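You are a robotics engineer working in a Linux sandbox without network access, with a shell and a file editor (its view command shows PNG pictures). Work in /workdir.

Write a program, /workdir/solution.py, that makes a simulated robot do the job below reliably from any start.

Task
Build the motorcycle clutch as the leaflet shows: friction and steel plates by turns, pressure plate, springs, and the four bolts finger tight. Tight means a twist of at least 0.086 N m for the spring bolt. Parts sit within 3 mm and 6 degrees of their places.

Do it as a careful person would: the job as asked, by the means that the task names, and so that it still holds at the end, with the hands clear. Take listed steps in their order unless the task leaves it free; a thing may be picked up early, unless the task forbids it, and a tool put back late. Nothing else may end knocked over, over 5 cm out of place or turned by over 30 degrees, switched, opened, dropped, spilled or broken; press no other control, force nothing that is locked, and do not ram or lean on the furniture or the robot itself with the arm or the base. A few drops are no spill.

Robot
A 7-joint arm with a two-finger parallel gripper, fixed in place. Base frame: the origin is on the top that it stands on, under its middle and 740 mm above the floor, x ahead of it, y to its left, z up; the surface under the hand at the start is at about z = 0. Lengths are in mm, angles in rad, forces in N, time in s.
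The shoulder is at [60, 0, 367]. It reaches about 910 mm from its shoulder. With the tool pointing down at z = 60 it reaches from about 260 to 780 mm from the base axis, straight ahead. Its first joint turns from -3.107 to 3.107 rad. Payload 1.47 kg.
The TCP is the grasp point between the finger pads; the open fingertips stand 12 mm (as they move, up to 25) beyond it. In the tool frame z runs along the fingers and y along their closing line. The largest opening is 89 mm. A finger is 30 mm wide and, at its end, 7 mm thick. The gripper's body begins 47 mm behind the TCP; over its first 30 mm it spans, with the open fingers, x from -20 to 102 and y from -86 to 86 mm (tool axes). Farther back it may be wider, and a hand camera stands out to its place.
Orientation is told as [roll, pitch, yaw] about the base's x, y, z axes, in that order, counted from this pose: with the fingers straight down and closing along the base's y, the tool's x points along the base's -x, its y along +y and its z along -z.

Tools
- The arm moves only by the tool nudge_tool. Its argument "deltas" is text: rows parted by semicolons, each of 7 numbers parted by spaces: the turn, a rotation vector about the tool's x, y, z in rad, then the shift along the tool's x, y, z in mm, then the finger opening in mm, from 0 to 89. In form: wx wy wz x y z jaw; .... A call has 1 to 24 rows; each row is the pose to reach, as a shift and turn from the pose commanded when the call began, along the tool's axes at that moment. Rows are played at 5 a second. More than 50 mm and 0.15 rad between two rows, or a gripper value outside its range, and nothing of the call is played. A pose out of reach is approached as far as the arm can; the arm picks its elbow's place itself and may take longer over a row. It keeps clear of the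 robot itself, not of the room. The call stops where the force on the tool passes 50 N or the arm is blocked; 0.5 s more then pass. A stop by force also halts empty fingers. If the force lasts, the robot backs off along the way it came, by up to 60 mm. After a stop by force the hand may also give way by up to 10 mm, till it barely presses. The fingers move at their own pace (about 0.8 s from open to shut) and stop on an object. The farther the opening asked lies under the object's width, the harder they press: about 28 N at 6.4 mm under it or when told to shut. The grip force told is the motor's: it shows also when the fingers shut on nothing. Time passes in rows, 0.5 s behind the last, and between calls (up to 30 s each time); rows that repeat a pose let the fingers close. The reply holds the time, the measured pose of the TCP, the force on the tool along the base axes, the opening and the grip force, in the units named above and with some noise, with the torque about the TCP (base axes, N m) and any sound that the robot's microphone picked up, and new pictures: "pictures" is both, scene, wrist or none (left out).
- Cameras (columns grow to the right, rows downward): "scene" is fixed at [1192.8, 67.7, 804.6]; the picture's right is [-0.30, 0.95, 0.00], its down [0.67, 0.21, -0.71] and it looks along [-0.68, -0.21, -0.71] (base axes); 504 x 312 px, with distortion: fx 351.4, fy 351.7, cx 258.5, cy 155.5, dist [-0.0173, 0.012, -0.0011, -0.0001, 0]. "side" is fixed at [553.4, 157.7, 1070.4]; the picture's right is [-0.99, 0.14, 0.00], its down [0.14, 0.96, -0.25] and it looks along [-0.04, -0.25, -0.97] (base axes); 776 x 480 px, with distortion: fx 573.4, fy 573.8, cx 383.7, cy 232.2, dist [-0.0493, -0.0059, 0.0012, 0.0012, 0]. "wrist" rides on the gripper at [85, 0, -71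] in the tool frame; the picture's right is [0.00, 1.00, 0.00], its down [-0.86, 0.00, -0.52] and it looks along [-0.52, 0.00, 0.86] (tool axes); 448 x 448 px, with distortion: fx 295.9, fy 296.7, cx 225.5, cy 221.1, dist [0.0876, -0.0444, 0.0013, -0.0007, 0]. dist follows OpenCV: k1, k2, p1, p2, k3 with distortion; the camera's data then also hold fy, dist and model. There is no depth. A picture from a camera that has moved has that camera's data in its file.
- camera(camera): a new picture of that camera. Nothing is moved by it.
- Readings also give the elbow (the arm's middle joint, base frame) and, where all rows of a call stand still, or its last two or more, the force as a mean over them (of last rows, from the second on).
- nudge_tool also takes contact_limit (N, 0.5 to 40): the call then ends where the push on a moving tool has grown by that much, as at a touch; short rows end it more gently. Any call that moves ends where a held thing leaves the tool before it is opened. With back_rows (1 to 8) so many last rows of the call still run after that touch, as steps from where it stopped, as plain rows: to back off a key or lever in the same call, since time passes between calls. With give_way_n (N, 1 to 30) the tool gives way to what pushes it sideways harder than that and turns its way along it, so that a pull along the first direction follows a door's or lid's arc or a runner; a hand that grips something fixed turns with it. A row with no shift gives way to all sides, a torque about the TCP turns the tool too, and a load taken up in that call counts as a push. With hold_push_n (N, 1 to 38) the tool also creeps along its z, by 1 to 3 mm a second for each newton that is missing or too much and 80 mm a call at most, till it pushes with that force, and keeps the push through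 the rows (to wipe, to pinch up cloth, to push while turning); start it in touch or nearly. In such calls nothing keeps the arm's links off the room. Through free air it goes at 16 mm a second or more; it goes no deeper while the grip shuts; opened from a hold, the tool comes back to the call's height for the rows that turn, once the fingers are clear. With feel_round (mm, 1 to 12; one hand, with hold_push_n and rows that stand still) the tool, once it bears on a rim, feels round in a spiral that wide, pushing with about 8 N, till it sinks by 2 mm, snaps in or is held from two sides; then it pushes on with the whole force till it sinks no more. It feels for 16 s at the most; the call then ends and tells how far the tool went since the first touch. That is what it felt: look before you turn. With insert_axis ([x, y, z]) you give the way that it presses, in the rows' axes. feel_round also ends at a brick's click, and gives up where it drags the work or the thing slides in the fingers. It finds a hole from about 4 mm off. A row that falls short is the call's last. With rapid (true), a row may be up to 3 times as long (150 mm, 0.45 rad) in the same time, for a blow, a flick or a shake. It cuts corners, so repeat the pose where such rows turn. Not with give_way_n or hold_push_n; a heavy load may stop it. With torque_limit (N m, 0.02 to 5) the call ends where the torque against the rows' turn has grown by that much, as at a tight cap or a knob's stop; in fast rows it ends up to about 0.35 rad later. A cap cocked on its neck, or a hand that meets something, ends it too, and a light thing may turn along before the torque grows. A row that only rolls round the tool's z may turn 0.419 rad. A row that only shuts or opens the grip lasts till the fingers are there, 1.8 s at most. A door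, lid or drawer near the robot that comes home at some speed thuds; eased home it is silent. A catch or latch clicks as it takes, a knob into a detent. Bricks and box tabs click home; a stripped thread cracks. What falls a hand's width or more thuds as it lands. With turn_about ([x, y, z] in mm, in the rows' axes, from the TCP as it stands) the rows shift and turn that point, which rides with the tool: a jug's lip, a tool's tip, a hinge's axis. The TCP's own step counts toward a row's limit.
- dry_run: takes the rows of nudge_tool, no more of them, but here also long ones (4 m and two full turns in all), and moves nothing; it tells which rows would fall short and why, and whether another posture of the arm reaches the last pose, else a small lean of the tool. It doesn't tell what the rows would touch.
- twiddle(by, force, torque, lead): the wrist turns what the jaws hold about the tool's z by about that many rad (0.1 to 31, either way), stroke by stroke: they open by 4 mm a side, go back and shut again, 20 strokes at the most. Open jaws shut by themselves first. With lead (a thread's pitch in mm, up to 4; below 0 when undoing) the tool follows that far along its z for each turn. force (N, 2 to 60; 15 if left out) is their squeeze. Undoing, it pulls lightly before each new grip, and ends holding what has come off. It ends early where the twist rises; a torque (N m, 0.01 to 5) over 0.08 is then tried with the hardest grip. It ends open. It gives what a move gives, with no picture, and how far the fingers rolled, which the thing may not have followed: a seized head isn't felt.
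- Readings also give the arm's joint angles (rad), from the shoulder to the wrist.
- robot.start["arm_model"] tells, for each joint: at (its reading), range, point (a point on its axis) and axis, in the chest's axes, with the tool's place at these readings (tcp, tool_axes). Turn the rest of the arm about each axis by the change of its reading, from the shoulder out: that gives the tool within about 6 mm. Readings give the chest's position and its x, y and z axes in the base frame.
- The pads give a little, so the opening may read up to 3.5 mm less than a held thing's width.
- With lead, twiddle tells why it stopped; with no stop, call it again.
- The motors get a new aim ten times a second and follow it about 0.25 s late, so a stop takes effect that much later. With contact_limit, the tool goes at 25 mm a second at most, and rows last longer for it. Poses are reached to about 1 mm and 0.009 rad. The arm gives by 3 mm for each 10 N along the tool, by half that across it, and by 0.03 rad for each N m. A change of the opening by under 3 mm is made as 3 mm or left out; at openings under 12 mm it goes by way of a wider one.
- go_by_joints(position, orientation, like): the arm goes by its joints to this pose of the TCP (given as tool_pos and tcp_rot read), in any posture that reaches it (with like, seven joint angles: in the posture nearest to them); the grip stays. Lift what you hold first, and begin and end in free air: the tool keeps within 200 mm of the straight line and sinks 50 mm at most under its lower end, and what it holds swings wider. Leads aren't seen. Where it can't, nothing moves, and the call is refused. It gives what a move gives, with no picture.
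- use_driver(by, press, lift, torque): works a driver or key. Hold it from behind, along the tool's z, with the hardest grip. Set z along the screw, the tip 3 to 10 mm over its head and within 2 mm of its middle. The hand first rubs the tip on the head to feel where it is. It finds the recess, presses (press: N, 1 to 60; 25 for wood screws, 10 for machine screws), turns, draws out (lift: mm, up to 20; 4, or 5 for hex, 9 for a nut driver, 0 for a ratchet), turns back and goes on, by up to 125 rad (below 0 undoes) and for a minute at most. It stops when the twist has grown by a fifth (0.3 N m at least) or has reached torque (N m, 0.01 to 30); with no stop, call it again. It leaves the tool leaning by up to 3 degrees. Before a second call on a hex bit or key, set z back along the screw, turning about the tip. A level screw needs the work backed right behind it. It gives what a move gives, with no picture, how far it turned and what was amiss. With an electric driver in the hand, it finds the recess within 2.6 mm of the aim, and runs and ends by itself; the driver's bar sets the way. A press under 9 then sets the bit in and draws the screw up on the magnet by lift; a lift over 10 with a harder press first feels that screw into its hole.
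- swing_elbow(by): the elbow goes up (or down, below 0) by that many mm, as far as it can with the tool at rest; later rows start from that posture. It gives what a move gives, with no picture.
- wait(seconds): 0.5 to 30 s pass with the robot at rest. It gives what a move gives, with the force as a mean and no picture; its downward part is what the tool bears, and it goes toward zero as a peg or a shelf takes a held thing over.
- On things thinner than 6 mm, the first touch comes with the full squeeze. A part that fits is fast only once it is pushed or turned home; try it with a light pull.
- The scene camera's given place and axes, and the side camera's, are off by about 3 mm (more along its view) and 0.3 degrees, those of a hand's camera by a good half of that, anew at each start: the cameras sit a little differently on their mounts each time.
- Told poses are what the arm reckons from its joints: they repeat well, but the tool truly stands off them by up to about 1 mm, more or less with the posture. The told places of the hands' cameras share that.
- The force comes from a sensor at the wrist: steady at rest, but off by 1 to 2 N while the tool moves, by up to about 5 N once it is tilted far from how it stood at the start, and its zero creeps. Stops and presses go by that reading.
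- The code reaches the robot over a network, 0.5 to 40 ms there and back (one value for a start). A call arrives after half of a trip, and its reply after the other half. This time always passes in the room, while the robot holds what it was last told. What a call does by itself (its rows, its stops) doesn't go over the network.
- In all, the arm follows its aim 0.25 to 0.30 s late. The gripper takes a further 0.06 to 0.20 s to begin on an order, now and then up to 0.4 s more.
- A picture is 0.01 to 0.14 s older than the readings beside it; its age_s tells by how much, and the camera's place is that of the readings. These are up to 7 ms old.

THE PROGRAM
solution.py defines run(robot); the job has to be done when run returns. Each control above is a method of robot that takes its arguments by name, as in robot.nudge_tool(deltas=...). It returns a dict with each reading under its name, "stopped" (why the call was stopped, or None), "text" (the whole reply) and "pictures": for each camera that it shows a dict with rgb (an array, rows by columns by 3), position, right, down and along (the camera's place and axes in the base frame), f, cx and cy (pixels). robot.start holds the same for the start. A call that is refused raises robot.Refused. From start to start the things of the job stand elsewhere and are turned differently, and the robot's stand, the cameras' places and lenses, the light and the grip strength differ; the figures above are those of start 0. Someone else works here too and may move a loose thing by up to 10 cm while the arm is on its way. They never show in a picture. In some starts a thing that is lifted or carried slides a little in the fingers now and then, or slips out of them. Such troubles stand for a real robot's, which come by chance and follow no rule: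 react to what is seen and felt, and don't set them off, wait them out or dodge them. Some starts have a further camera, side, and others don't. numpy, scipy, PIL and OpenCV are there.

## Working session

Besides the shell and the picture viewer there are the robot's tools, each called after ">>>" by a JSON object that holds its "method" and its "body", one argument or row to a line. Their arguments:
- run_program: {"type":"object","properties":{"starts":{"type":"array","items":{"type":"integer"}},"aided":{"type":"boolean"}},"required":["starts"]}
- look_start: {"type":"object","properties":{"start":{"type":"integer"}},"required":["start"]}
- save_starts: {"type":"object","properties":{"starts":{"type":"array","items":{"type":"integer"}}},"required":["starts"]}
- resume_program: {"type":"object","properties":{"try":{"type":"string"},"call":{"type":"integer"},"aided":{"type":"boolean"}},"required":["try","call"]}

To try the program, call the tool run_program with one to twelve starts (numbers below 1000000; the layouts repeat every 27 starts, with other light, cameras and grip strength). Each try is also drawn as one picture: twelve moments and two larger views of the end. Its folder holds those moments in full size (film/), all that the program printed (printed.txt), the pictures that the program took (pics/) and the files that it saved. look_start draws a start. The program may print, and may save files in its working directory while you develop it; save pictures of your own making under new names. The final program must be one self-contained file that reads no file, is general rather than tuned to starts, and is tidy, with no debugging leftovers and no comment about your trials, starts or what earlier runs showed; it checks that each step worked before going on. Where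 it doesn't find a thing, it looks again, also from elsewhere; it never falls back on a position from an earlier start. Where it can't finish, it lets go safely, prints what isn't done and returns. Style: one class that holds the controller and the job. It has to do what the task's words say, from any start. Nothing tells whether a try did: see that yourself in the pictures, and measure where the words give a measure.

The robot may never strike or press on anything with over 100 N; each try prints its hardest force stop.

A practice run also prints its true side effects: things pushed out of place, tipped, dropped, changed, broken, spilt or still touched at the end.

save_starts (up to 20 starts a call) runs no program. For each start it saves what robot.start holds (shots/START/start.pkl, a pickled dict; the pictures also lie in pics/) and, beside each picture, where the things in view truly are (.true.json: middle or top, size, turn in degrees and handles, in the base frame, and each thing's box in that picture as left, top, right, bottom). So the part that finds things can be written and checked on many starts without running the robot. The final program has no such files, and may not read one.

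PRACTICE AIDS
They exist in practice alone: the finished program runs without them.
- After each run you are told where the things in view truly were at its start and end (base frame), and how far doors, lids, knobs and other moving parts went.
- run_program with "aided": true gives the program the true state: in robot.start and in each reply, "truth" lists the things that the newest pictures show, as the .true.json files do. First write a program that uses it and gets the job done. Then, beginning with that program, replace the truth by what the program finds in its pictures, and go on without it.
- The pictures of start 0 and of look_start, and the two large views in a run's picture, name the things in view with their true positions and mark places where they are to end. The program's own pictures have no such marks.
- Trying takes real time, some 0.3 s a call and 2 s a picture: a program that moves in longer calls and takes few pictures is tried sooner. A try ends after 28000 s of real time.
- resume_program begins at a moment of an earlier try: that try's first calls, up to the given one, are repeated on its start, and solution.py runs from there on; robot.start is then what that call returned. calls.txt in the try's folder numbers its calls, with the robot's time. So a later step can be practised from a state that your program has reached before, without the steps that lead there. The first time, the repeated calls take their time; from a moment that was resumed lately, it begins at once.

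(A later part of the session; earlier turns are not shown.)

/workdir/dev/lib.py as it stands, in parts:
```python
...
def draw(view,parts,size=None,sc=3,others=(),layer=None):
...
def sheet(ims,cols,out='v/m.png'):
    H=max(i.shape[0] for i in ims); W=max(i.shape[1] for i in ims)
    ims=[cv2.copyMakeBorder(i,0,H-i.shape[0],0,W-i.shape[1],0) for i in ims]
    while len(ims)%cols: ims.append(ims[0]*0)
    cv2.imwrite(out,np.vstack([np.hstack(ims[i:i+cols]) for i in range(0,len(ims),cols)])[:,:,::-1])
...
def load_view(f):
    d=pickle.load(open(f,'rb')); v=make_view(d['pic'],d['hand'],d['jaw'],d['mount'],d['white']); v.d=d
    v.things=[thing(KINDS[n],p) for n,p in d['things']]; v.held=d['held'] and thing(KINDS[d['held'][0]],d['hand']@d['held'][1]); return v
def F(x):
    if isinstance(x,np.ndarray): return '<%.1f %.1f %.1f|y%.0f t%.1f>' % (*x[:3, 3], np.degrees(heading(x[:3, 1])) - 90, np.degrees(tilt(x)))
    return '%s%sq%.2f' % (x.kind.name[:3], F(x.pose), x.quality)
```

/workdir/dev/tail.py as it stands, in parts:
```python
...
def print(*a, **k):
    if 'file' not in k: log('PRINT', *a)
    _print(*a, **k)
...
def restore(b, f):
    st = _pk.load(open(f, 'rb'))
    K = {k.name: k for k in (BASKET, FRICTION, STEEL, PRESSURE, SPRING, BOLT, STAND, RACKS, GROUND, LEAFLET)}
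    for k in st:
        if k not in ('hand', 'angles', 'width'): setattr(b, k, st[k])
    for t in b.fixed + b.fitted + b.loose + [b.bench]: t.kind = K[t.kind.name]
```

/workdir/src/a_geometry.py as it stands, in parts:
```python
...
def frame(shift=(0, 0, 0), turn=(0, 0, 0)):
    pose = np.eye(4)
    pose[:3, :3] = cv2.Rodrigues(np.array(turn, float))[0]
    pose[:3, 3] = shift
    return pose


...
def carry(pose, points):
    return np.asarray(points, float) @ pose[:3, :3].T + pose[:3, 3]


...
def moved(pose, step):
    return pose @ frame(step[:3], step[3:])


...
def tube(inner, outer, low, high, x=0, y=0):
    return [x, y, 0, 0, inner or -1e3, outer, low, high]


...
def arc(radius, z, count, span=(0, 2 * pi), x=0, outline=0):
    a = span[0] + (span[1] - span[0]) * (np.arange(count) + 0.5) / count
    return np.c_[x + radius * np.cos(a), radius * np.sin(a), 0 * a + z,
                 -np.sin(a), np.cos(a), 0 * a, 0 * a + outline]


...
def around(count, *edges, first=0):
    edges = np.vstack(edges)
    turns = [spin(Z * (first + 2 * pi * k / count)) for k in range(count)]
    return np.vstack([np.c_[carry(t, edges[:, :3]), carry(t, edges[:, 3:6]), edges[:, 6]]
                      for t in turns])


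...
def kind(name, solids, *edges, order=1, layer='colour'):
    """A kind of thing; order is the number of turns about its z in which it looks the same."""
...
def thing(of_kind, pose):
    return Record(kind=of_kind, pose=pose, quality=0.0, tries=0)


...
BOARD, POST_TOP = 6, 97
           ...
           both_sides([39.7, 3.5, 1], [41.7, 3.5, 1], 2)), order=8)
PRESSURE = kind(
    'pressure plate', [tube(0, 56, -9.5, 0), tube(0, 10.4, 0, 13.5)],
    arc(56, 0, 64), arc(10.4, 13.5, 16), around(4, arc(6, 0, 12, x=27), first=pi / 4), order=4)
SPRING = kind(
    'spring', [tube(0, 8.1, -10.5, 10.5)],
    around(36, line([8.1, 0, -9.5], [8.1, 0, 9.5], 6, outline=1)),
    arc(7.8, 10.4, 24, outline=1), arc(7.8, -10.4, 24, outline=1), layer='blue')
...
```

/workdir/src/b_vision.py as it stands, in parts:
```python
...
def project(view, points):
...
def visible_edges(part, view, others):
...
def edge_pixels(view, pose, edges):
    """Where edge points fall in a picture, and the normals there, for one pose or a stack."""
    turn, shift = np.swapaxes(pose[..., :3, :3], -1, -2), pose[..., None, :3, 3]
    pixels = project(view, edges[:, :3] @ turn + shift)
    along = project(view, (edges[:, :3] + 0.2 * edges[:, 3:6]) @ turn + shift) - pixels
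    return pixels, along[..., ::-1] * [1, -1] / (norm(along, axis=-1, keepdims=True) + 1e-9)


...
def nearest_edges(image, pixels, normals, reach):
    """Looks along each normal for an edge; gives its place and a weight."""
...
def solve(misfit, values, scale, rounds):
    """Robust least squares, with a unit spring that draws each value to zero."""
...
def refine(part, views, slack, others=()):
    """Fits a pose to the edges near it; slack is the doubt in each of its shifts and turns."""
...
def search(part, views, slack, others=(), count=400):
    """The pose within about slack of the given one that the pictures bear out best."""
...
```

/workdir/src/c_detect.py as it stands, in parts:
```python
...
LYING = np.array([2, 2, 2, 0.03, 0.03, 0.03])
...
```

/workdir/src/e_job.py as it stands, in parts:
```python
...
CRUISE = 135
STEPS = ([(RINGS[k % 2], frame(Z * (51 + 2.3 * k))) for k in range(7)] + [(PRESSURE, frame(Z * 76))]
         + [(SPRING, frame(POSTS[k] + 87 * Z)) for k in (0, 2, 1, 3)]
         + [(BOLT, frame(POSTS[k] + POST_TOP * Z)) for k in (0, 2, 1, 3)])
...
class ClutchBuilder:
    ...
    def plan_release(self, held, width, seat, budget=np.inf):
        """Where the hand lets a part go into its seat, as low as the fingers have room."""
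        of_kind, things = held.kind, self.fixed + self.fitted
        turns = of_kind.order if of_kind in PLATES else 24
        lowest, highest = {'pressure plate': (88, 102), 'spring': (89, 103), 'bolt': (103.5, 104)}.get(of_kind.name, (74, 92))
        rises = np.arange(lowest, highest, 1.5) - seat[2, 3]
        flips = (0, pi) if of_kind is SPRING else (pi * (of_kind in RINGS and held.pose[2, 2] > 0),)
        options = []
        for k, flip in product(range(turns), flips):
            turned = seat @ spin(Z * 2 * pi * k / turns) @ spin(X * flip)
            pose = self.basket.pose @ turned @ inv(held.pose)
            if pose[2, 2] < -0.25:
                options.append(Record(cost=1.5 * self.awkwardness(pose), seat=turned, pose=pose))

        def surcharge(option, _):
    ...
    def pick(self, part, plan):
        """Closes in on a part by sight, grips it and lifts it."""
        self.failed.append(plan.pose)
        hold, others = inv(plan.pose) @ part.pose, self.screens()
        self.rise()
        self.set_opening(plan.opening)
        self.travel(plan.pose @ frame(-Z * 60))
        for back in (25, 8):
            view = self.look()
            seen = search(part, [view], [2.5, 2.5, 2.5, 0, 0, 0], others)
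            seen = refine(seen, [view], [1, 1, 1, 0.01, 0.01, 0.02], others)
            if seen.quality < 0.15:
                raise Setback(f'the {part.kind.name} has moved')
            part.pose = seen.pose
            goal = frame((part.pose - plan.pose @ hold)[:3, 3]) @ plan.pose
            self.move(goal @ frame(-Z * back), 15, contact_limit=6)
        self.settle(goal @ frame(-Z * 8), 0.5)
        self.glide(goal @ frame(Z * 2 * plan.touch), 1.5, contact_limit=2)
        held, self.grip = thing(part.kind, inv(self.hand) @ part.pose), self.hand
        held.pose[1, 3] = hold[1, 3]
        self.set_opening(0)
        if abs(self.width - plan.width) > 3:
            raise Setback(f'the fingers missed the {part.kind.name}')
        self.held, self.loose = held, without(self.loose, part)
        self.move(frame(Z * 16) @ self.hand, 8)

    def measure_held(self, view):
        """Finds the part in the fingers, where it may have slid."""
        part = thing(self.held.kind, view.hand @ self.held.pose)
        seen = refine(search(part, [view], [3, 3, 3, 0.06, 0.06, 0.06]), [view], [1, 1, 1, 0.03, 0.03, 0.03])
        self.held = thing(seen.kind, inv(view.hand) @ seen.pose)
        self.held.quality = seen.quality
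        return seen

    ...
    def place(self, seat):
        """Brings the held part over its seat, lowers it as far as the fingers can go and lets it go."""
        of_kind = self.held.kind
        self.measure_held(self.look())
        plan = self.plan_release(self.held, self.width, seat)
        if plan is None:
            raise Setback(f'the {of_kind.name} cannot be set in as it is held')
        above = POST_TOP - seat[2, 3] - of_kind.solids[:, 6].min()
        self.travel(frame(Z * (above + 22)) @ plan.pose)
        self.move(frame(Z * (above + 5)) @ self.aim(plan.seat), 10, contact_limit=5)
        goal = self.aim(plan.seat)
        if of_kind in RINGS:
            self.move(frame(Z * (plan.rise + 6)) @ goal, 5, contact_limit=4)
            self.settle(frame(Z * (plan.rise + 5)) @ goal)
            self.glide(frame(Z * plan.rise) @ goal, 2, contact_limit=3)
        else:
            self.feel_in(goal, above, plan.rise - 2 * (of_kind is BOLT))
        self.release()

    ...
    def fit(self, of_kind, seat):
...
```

```bash
cd /workdir; dev/lg 019_start2 190 | sed -n '5,20p;/pressure/,$p' | head -70; dev/lg 019_start7 190 | tail -14
```

```text
  34    64  survey  [ste<445.2 67.1 19.1|y2 t0.3>q0.57 ste<336.2 167.3 18.0|y0 t0.5>q0.57 ste<328.8 -43.0 18.8|y-2 t0.4>q0.48 pre<232.5 64.0 11.4|y-41 t3.3>q0.62 fri<704.0 -426.6 17.4|y0 t0.
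  34    64  ===== friction plate 0
  36    68  inspect fri<707.7 -203.9 17.7|y0 t0.2>q0.63  
  36    68  plan_grasp {cost=1.05 least=0.50 depth=4.00 width=21 opening=27 pose=<670.8 -167.1 38.9|y-135 t0.2> touch=False total=2.53}  
  46    82  pick  [21.20 fri<0.1 52.2 21.5|y-135 t0.2>q0.00 [-0.3  0.9  0.   1.5 -0.   0.8 -1. ]] 
  47    83    measure_held fri<707.7 -202.8 33.1|y0 t0.0>q0.63 [fri<0.5 52.0 21.3|y-135 t0.3>q0.63 21.20 v17 true-est [ 0.3 -0.2 -0.1] tilt 0] 
  47    83    plan_release {cost=0.75 seat=<0.0 0.0 51.0|y-225 t0.0> pose=<514.3 -134.9 71.8|y-225 t0.3> rise=27.50 total=3.41}  
  51    88    measure_held fri<477.6 -171.0 119.8|y-90 t0.1>q0.61 [fri<-0.3 52.1 21.2|y-135 t0.3>q0.61 21.20 v18 true-est [0.4 0.  0.2] tilt 0] 
  53    90    measure_held fri<477.3 -172.2 102.5|y-90 t0.4>q0.61 [fri<0.0 52.1 21.7|y-135 t0.4>q0.61 21.20 v19 true-est [0.7 0.2 0.5] tilt 0] 
  62   100  place  [<514.4 -135.6 131.3|y-225 t0.5> 0 [-0.3  0.3 -0.   2.2  0.   0.6  0.5]] 
  66   104  check  v20 
  66   104  ===== steel plate 1
  68   107  inspect ste<336.8 166.9 17.7|y0 t0.1>q0.66  
  68   107  plan_grasp {cost=0.10 least=0.50 depth=4.00 width=17 opening=23 pose=<303.0 200.5 38.9|y-135 t0.1> touch=False total=3.61}  
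  79   124  pick  [17.20 ste<-0.7 47.7 20.4|y-135 t0.5>q0.00 [ 0.7  0.3  0.   2.8  0.   0.1 -0.1]] 
  80   125    measure_held ste<336.3 167.5 33.1|y0 t0.0>q0.54 [ste<-0.7 47.2 20.5|y-135 t0.6>q0.54 17.20 v24 true-est [ 0.7 -0.5 -0.1] tilt 0] 
 262   358  ===== pressure plate 7
 264   363  inspect pre<232.5 63.4 11.0|y-41 t3.6>q0.64  
 264   363  plan_grasp {cost=6.49 least=-1 depth=0.00 width=22 opening=28 pose=<237.7 67.7 42.0|y-131 t31.6> touch=False total=8.35}  
 278   382  pick  [20.70 pre<10.8 0.0 29.8|y-90 t33.3>q0.00 [ 0.5  0.2 -0.1  2.8 -0.2  0.7 -0.2]] 
 279   383    measure_held pre<233.4 64.8 31.9|y-44 t1.9>q0.33 [pre<13.3 -1.0 26.8|y-86 t30.5>q0.33 20.70 v66 true-est [ 0.6 -1.8  2.1] tilt 0] 
 279   383    plan_release {cost=0.50 seat=<0.0 0.0 76.0|y90 t0.0> pose=<478.7 -174.3 105.1|y-222 t30.5> rise=12.00 total=1.62}  
 283   390    measure_held pre<477.1 -173.5 128.0|y-136 t0.6>q0.39 [pre<12.8 -0.6 26.5|y-85 t30.1>q0.39 20.70 v67 true-est [-1.1  0.5  2. ] tilt 2] 
 285   392    measure_held pre<478.7 -171.4 110.9|y-136 t0.7>q0.38 [pre<13.3 -1.3 25.7|y-84 t30.7>q0.38 20.70 v68 true-est [-2.7  0.4  1.1] tilt 2] 
 292   398      * nudge_tool stopped in row 5: the force on the tool changed by as much a [478.7, -173.7, 131.2] F [-0.6, -1.1, 0.2] w 20.7 
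 292   398    feel_in  <478.7 -173.7 131.2|y-220 t30.6> 
 295   401  place  [<483.2 -177.8 162.4|y-220 t30.5> 0 [-0.5  0.6  0.   1.7  0.1  1.4  0.2]] 
 299   407  check  v69 
 299   407  ===== spring 8
 307   417  inspect spr<606.2 -99.0 17.0|y-183 t0.1>q0.67  
 307   417  plan_grasp {cost=0.40 least=5 depth=10.00 width=17 opening=23 pose=<606.2 -99.0 43.1|y-213 t0.1> touch=False total=0.98}  
 321   437  pick  [17.20 spr<-0.5 0.0 25.5|y-30 t0.0>q0.00 [-0.2  0.7 -0.   1.9  0.   0.6  0.4]] 
 322   438    measure_held spr<605.2 -98.8 31.6|y-183 t2.0>q0.32 [spr<0.1 0.3 25.4|y-30 t2.0>q0.32 17.20 v74 true-est [1.8 0.8 0.4] tilt 0] 
 322   438    plan_release {cost=0.62 seat=<19.1 19.1 87.0|y75 t0.0> pose=<450.0 -171.2 111.6|y-180 t2.0> rise=2.00 total=0.62}  
 326   443    measure_held spr<452.4 -170.8 130.1|y-149 t2.7>q0.32 [spr<1.2 -0.8 24.3|y-30 t1.1>q0.32 17.20 v75 true-est [ 0.6 -0.2 -1.1] tilt 2] 
 327   444    * nudge_tool stopped in row 2: the force on the tool changed by as much a [449.3, -172.1, 136.6] F [0.4, -0.1, 0.2] w 17.2 
 327   444  place RAISED Setback("a move fell short: stopped in row 2: the force on the tool changed by as much as was asked; the commanded pose now lies on the row's line, as far along as t
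Traceback (most recent call last):
<run_path>.Setback: a move fell short: stopped in row 2: the force on the tool changed by as much as was asked; the commanded pose now lies on the row's line, as far along as the tool got
 248   352    measure_held fri<444.7 -136.1 120.5|y-90 t0.2>q0.60 [fri<0.2 51.9 21.3|y-135 t0.7>q0.60 21.10 v60 true-est [-0.7  0.1 -1.5] tilt 0] 
 250   354    measure_held fri<444.3 -136.6 104.2|y-90 t0.3>q0.62 [fri<0.5 51.9 20.9|y-135 t0.7>q0.62 21.10 v61 true-est [-1.3 -0.4 -1.2] tilt 0] 
 259   364  place  [<480.3 -99.4 132.4|y-225 t1.0> 0 [-0.2  0.2 -0.   2.4  0.1  0.5  0.5]] 
 263   369  check  v62 
 263   369  ===== pressure plate 7
 265   372  inspect pre<203.1 96.1 2.6|y43 t0.1>q0.62  
 265   372  plan_grasp   
 265   372  plan_grasp   
 265   372  pick RAISED AttributeError("'NoneType' object has no attribute 'pose'")
Traceback (most recent call last):
AttributeError: 'NoneType' object has no attribute 'pose'
```

```bash
cd /workdir; python3 - <<'E'
exec(open('dev/lib.py').read())
ims=[]
for r,ns in (('019_start2',(63,65,66,68,69)),('019_start7',(63,))):
  for n in ns:
    v=load_view(f'runs/{r}/v{n:03d}.pkl'); T=v.d['truth']; T=T['things'] if isinstance(T,dict) else T
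    t=[t for t in T if t['name']=='pressure plate'][0]; print(t)
    p=thing(PRESSURE,frame(np.array(t['centre'])-[0,0,2.4],Z*np.radians(t['yaw'])))
    ims.append(draw(v,[p],size=260,sc=2.3))
sheet(ims,3)
E
```

```text
{'name': 'pressure plate', 'centre': [233.0, 64.0, 18.0], 'size': [112.0, 112.0, 23.0], 'yaw': 139.0, 'tilt': 0, 'foot_top_z': [6.0, 29.0]}
{'name': 'pressure plate', 'centre': [233.0, 64.0, 18.0], 'size': [112.0, 112.0, 23.0], 'yaw': 139.0, 'tilt': 0, 'foot_top_z': [6.0, 29.0]}
{'name': 'pressure plate', 'centre': [234.0, 63.0, 34.0], 'size': [112.0, 112.0, 23.0], 'yaw': 139.0, 'tilt': 0, 'foot_top_z': [22.0, 45.0]}
{'name': 'pressure plate', 'centre': [476.0, -171.0, 112.0], 'size': [112.0, 112.0, 23.0], 'yaw': 49.0, 'tilt': 2, 'foot_top_z': [98.0, 127.0]}
{'name': 'pressure plate', 'centre': [476.0, -171.0, 103.0], 'size': [112.0, 112.0, 23.0], 'yaw': 50.0, 'tilt': 0, 'foot_top_z': [92.0, 115.0]}
{'name': 'pressure plate', 'centre': [201.0, 97.0, 18.0], 'size': [112.0, 112.0, 23.0], 'yaw': 133.0, 'tilt': 0, 'foot_top_z': [6.0, 29.0]}
```

View /workdir/v/m.png

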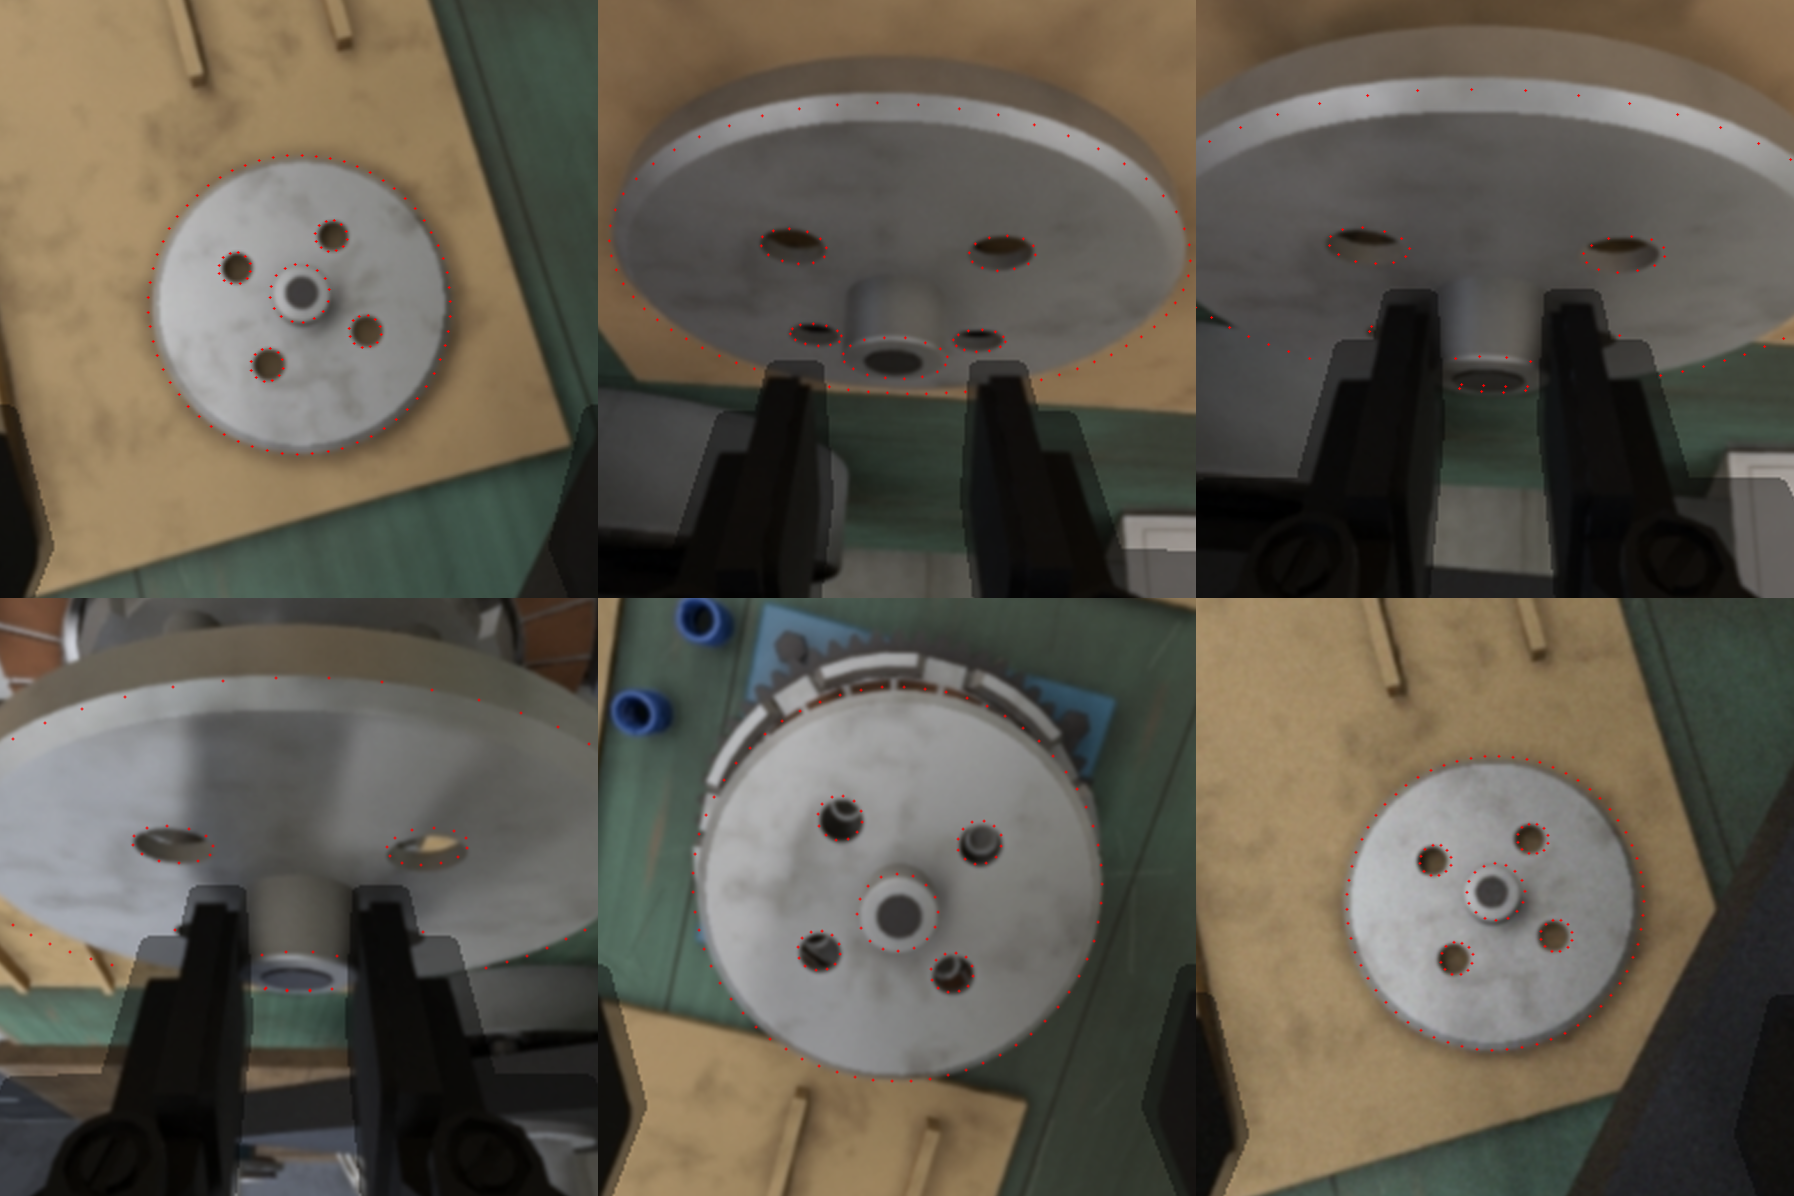

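```bash
cd /workdir; cat > dev/t14.py <<'E'
exec(open('dev/lib.py').read())
def model(p):
    rt,ro,zc,zb,rh,rb,zt,rbore=p
    return kind('pressure plate',[tube(0,ro-.05,zb,zc),tube(0,rt-.05,zb,0),tube(0,rb,0,zt)],arc(rt,0,48),arc(ro,zc,48),arc(ro,zb,48),arc(rb,zt,16),arc(rbore,zt,16),around(4,arc(rh,0,12,x=27),first=pi/4),order=4)
sets=[]
for r,ns in (('019_start2',(63,64,65)),('019_start2',(66,)),('019_start2',(68,)),('019_start2',(69,)),('019_start7',(63,))):
    V=[load_view(f'runs/{r}/v{n:03d}.pkl') for n in ns]; T=V[0].d['truth']; T=T['things'] if isinstance(T,dict) else T
    t=[t for t in T if t['name']=='pressure plate'][0]
    sets.append([V,frame(np.array(t['centre'])-[0,0,2.9],Z*np.radians(t['yaw']))])
p=np.array([53,56,-3,-9.5,6,10,13.5,6.])
for it in range(6):
    K=model(p); M=[]
    for s in sets:
        part=refine(search(thing(K,s[1]),s[0],[2,2,2,.04,.04,.03]),s[0],LYING); s[1]=part.pose; s.append(part.quality)
        for v in s[0]:
            e=visible_edges(part,v,()); idx=[np.argmin(norm(K.edges-x,axis=1)) for x in e]
            px,n=edge_pixels(v,part.pose,e); q,w=nearest_edges(v.layers['colour'],px,n,3 if it<3 else 2); M.append((sets.index(s) if 0 else [id(x) for x in sets].index(id(s)),v,idx,q,n*w[:,None]))
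    def mis(x):
        E=model(p+x[:8]*[1,.01,1,1,1,1,1,1]).edges
        return np.concatenate([((project(v,carry(moved(sets[i][1],x[8+6*i:14+6*i]*LYING),E[idx,:3]))-q)*n).sum(1) for i,v,idx,q,n in M])
    x=solve(mis,np.zeros(8+6*len(sets)),.6,4); p=p+x[:8]*[1,.01,1,1,1,1,1,1]; print(p,[F(s[1])+'%.2f'%s[-1] for s in sets])
sheet([draw(v,[thing(model(p),s[1])],size=300,sc=2) for s in sets for v in s[0]][1:],3)
E
python3 dev/t14.py
```

```text
[53.05 56.   -2.15 -9.18  5.61  9.84 14.07  5.81] ['<232.4 63.7 15.4|y-221 t0.2>0.69', '<233.0 63.0 32.2|y-220 t0.7>0.46', '<475.7 -170.8 110.4|y50 t1.8>0.44', '<475.2 -170.9 101.0|y50 t0.4>0.67', '<202.0 97.9 16.5|y-227 t0.3>0.69']
[53.03 56.   -2.12 -9.12  5.61  9.82 14.1   5.8 ] ['<232.4 63.7 15.2|y-221 t0.2>0.70', '<233.1 63.0 31.6|y-221 t0.3>0.51', '<475.6 -170.8 109.8|y49 t2.0>0.50', '<475.2 -170.9 100.5|y50 t0.3>0.67', '<202.0 97.9 16.0|y-227 t0.2>0.69']
[53.04 56.   -2.13 -9.13  5.61  9.81 14.1   5.8 ] ['<232.4 63.7 15.2|y-221 t0.2>0.70', '<233.1 63.0 31.6|y-221 t0.3>0.52', '<475.6 -170.8 109.8|y49 t2.0>0.50', '<475.2 -170.9 100.5|y50 t0.3>0.67', '<202.0 97.9 16.0|y-227 t0.3>0.69']
[53.01 56.01 -2.1  -9.11  5.61  9.81 14.13  5.8 ] ['<232.4 63.7 15.2|y-221 t0.2>0.70', '<233.1 63.0 31.6|y-221 t0.3>0.52', '<475.6 -170.8 109.8|y49 t2.0>0.50', '<475.2 -170.9 100.5|y50 t0.3>0.67', '<202.0 97.9 16.0|y-227 t0.3>0.69']
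[53.02 56.01 -2.1  -9.11  5.61  9.81 14.14  5.8 ] ['<232.4 63.7 15.2|y-221 t0.2>0.70', '<233.1 63.0 31.6|y-221 t0.3>0.52', '<475.6 -170.8 109.8|y49 t2.0>0.50', '<475.2 -170.9 100.5|y50 t0.3>0.67', '<202.0 98.0 16.0|y-227 t0.3>0.69']
[53.01 56.01 -2.1  -9.11  5.61  9.81 14.13  5.81] ['<232.4 63.7 15.2|y-221 t0.2>0.70', '<233.1 63.0 31.6|y-221 t0.3>0.52', '<475.6 -170.8 109.8|y49 t2.0>0.50', '<475.2 -170.9 100.5|y50 t0.4>0.67', '<202.0 97.9 16.0|y-227 t0.4>0.69']
```

View /workdir/v/m.png

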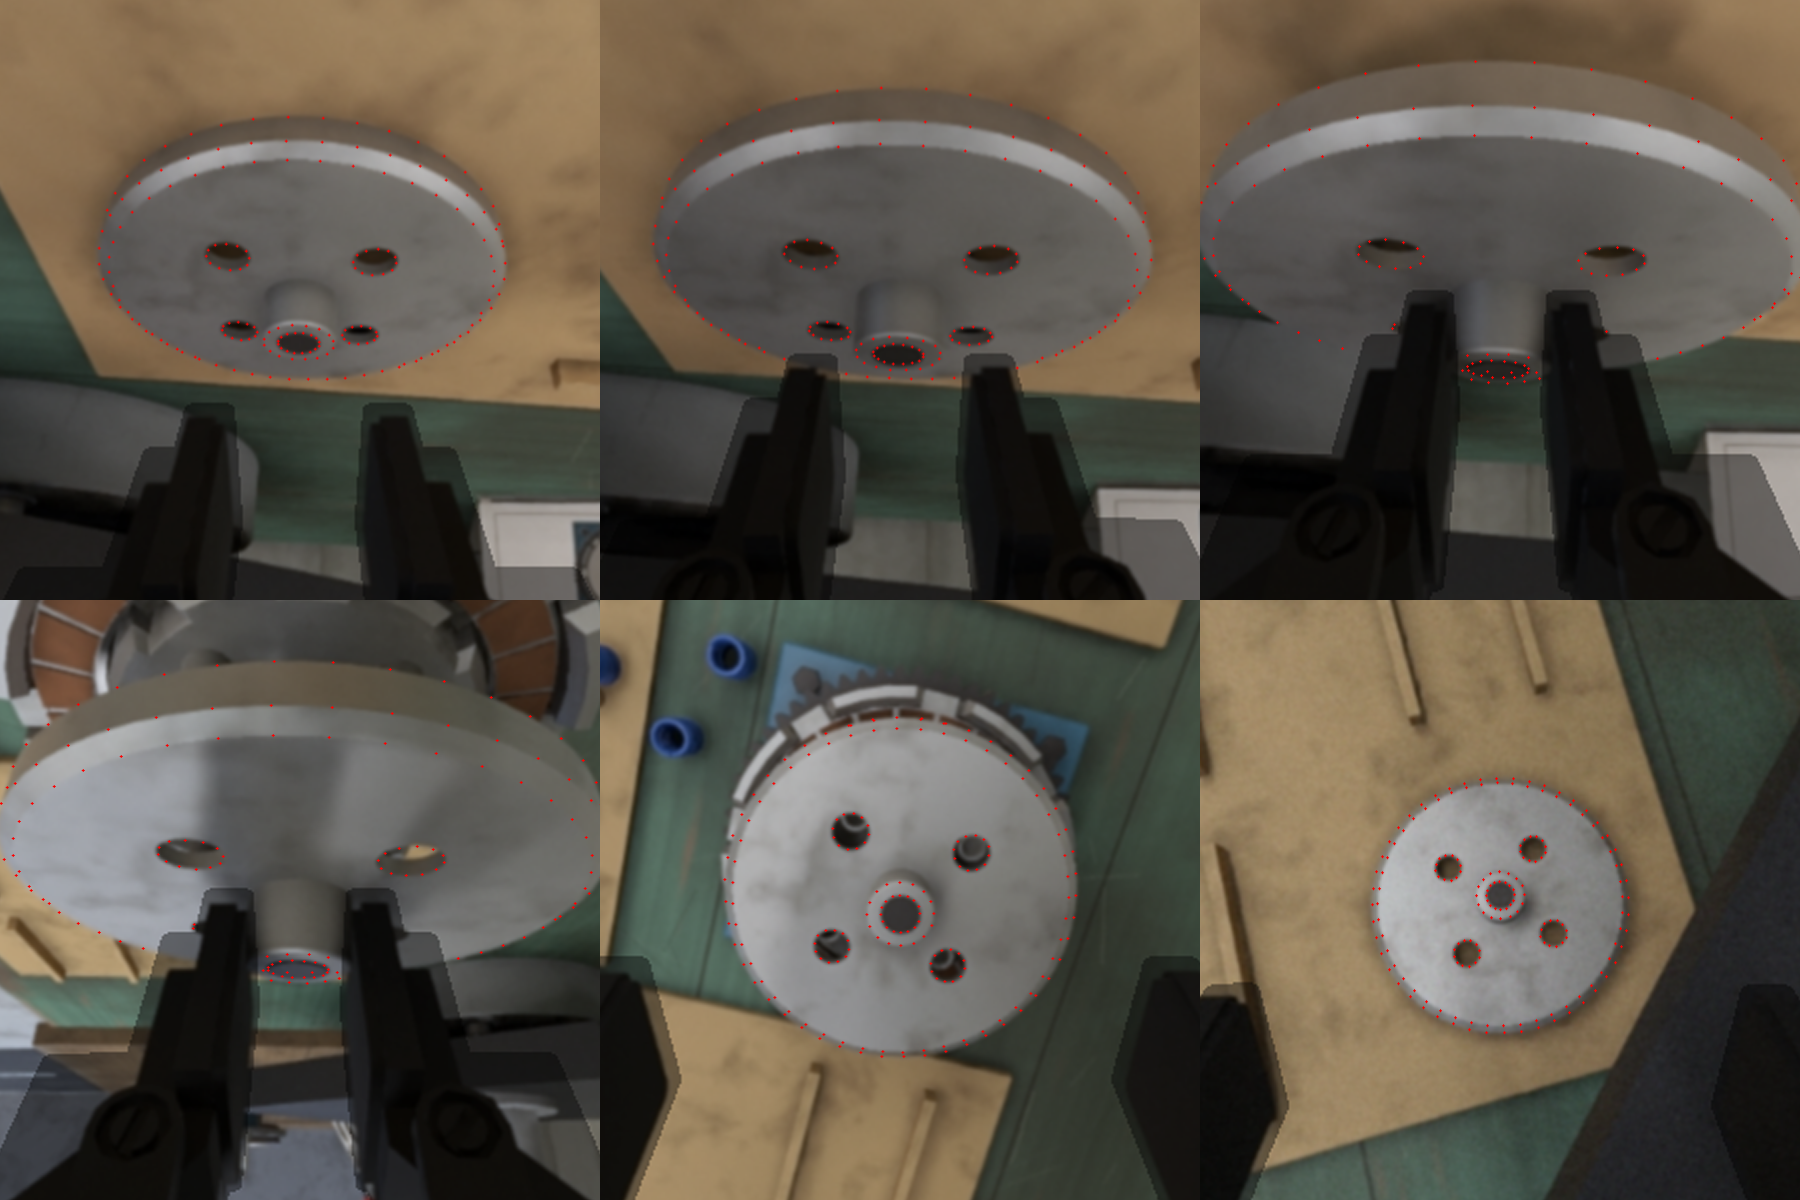

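```bash
cd /workdir; python3 - <<'E'
p='src/a_geometry.py'; s=open(p).read()
a=s.index("PRESSURE = kind("); b=s.index("SPRING = kind(")
s=s[:a]+'''PRESSURE = kind(
    'pressure plate', [tube(0, 55.95, -9.1, -2.1), tube(0, 52.95, -4, 0), tube(0, 9.8, 0, 14.1)],
    arc(53, 0, 40), arc(56, -2.1, 40), arc(56, -9.1, 40), arc(9.8, 14.1, 16), arc(5.8, 14.1, 16),
    around(4, arc(5.6, 0, 16, x=27), first=pi / 4), order=4)
'''+s[b:]
open(p,'w').write(s)
E
python3 - <<'E'
exec(open('/workdir/dev/lib.py').read())
ims=[]
for n in (72,73,74,75):
    v=load_view(f'/workdir/runs/019_start2/v{n:03d}.pkl')
    p=v.held or min([t for t in v.things if t.kind is SPRING],key=lambda t:norm(t.pose[:3,3]-v.hand[:3,3]))
    q=refine(search(p, [v], [3, 3, 3, 0.06, 0.06, 0.06]), [v], [1, 1, 1, 0.03, 0.03, 0.03]); print(F(p),F(q))
    ims+=[draw(v,[q],size=110,sc=4,layer=l) for l in (None,'blue')]
sheet(ims,4,'/workdir/v/m.png')
E
```

```text
spr<606.2 -99.0 17.0|y-183 t0.1>q0.00 spr<605.8 -98.7 16.2|y-182 t0.8>q0.54
spr<605.5 -98.5 15.7|y-183 t0.0>q0.00 spr<605.4 -98.2 15.2|y-184 t0.3>q0.55
spr<604.8 -98.2 31.5|y-183 t0.0>q0.00 spr<605.2 -98.8 31.6|y-183 t2.0>q0.32
spr<451.4 -171.8 129.0|y-149 t0.4>q0.00 spr<452.4 -170.8 130.1|y-149 t2.7>q0.32
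```

View /workdir/v/m.png

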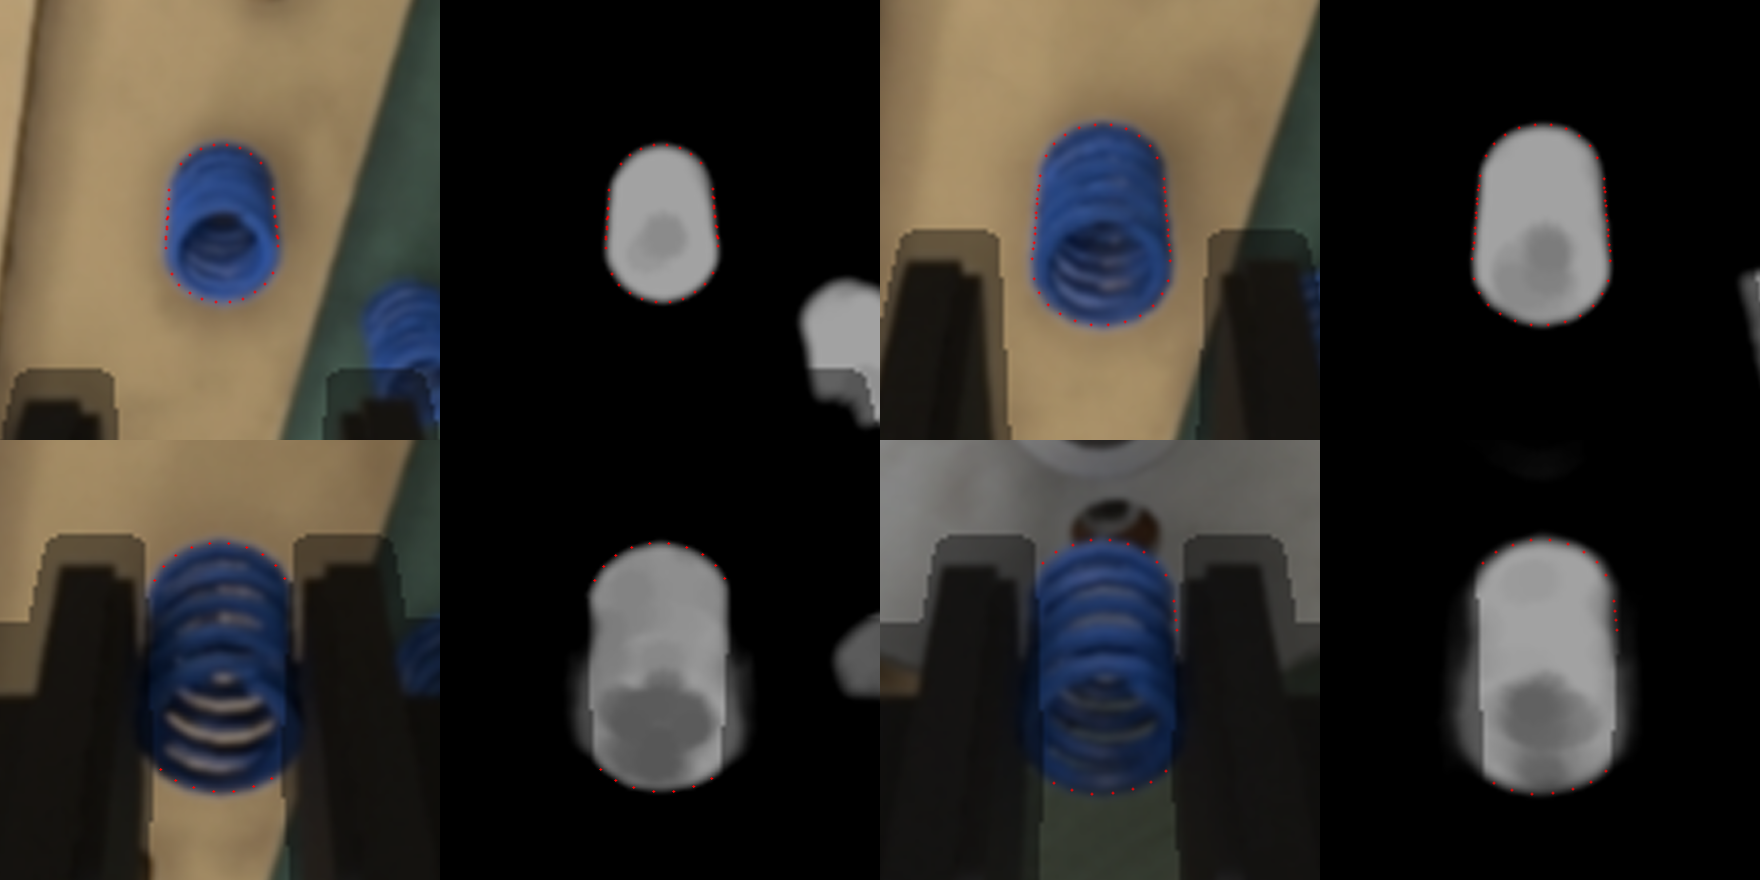

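```bash
cd /workdir; python3 - <<'E'
p='src/e_job.py'; s=open(p).read()
s=s.replace("""        seen = refine(search(part, [view], [3, 3, 3, 0.06, 0.06, 0.06]), [view], [1, 1, 1, 0.03, 0.03, 0.03])
""","""        seen = track(part, [view], [4, 4, 4, 0.1, 0.1, 0.1])
""")
s=s.replace("""            seen = search(part, [view], [2.5, 2.5, 2.5, 0, 0, 0], others)
            seen = refine(seen, [view], [1, 1, 1, 0.01, 0.01, 0.02], others)
""","""            seen = track(part, [view], [3, 3, 3, 0, 0, 0], others)
""")
s=s.replace("above = POST_TOP - seat[2, 3] - of_kind.solids[:, 6].min()","above = POST_TOP + HEIGHTS[of_kind.name].entry - seat[2, 3]")
s=s.replace("""        lowest, highest = {'pressure plate': (88, 102), 'spring': (89, 103), 'bolt': (103.5, 104)}.get(of_kind.name, (74, 92))
        rises = np.arange(lowest, highest, 1.5) - seat[2, 3]
""","""        rises = np.arange(*HEIGHTS[of_kind.name].release, 1.5) - seat[2, 3]
""")
s=s.replace("HOPS = ","""# A part's height over the posts where it would meet them, and the heights at which it may be let go.
HEIGHTS = {'friction plate': Record(entry=1.5, release=(74, 92)), 'steel plate': Record(entry=1, release=(74, 92)),
           'pressure plate': Record(entry=4, release=(88, 98.6)), 'spring': Record(entry=10.5, release=(89, 103)),
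           'bolt': Record(entry=10.6, release=(103.5, 104))}
HOPS = """)
s=s.replace("Z * 76))","Z * 75.5))")
open(p,'w').write(s)
p='src/b_vision.py'; s=open(p).read()
s+='''

def track(part, views, slack, others=()):
    """Follows a part that is most likely where it was, but may have moved by up to slack."""
    close = np.array([0.7, 0.7, 0.7, 0.012, 0.012, 0.02])
    still, shifted = (refine(guess, views, close, others) for guess in (part, search(part, views, slack, others)))
    return shifted if shifted.quality > still.quality + 0.06 else still
'''
open(p,'w').write(s)
E
dev/mk; cat > dev/hook.py <<'E'
import glob
cfg=open('/workdir/dev/resume.txt').read().split()
restore(b,glob.glob('/workdir/runs/%s*/state%s.pkl'%tuple(cfg[:2]))[0])
for of_kind, seat in STEPS[len(b.fitted):]: b.fit(of_kind, seat)
E
echo 019_start2 262 > dev/resume.txt
```

```text
(no output)
```

>>> {"method": "resume_program", "body": {
  "try": "019_start2",
  "call": 262,
  "aided": true
}}

```text
start 2: the program ran to its end; ended at 983 s after 315 calls; force stops 0; side effects: none; picture: runs/020_start2/film.png
truly, at the start (base frame, mm): friction plate middle [709.0, -204.0, 18.0], turned 135.0 degrees; steel plate middle [447.0, 67.0, 17.0], turned 137.0 degrees; friction plate middle [595.0, -317.0, 18.0], turned 135.0 degrees; steel plate middle [329.0, -44.0, 17.0], turned 133.0 degrees; friction plate middle [818.0, -313.0, 18.0], turned 135.0 degrees; steel plate middle [337.0, 168.0, 17.0], turned 135.0 degrees; friction plate middle [705.0, -426.0, 18.0], turned 135.0 degrees; pressure plate middle [233.0, 64.0, 18.0], turned 139.0 degrees; clutch spring middle [581.0, -149.0, 11.0], turned -159.0 degrees; clutch spring middle [607.0, -99.0, 17.0],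 turned 121.0 degrees; clutch spring middle [566.0, -111.0, 11.0], turned -35.0 degrees; clutch spring middle [512.0, -4.0, 17.0], turned -103.0 degrees; spring bolt middle [697.0, -74.0, 11.0], turned 16.0 degrees; spring bolt middle [651.0, -21.0, 11.0], turned 89.0 degrees; spring bolt middle [581.0, -42.0, 17.0], turned -2.0 degrees; spring bolt middle [589.0, 47.0, 11.0], turned -61.0 degrees
truly, at the end (base frame, mm): friction plate middle [479.0, -171.0, 51.0], turned 45.0 degrees; steel plate middle [480.0, -171.0, 58.0], turned 45.0 degrees; friction plate middle [479.0, -172.0, 65.0], turned 46.0 degrees; steel plate middle [479.0, -172.0, 63.0], turned 46.0 degrees; friction plate middle [479.0, -172.0, 55.0], turned 45.0 degrees; steel plate middle [478.0, -172.0, 53.0], turned 45.0 degrees; friction plate middle [479.0, -172.0, 60.0], turned 45.0 degrees; pressure plate middle [479.0, -172.0, 78.0], turned 45.0 degrees; clutch spring middle [478.0, -198.0, 87.0], turned -173.0 degrees; clutch spring middle [452.0, -172.0, 87.0], turned 136.0 degrees; clutch spring middle [505.0, -172.0, 87.0], turned -50.0 degrees; clutch spring middle [479.0, -145.0, 87.0], turned -86.0 degrees; spring bolt middle [697.0, -74.0, 11.0], turned 16.0 degrees; spring bolt middle [506.0, -172.0, 98.0], turned -104.0 degrees; spring bolt middle [452.0, -172.0, 98.0], turned 166.0 degrees; spring bolt middle [589.0, 47.0, 11.0], turned -61.0 degrees
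CRASH .py", line 1049, in pick
    self.failed.append(plan.pose)
                       ^^^^^^^^^
AttributeError: 'NoneType' object has no attribute 'pose'

fitted 14 real 612
```

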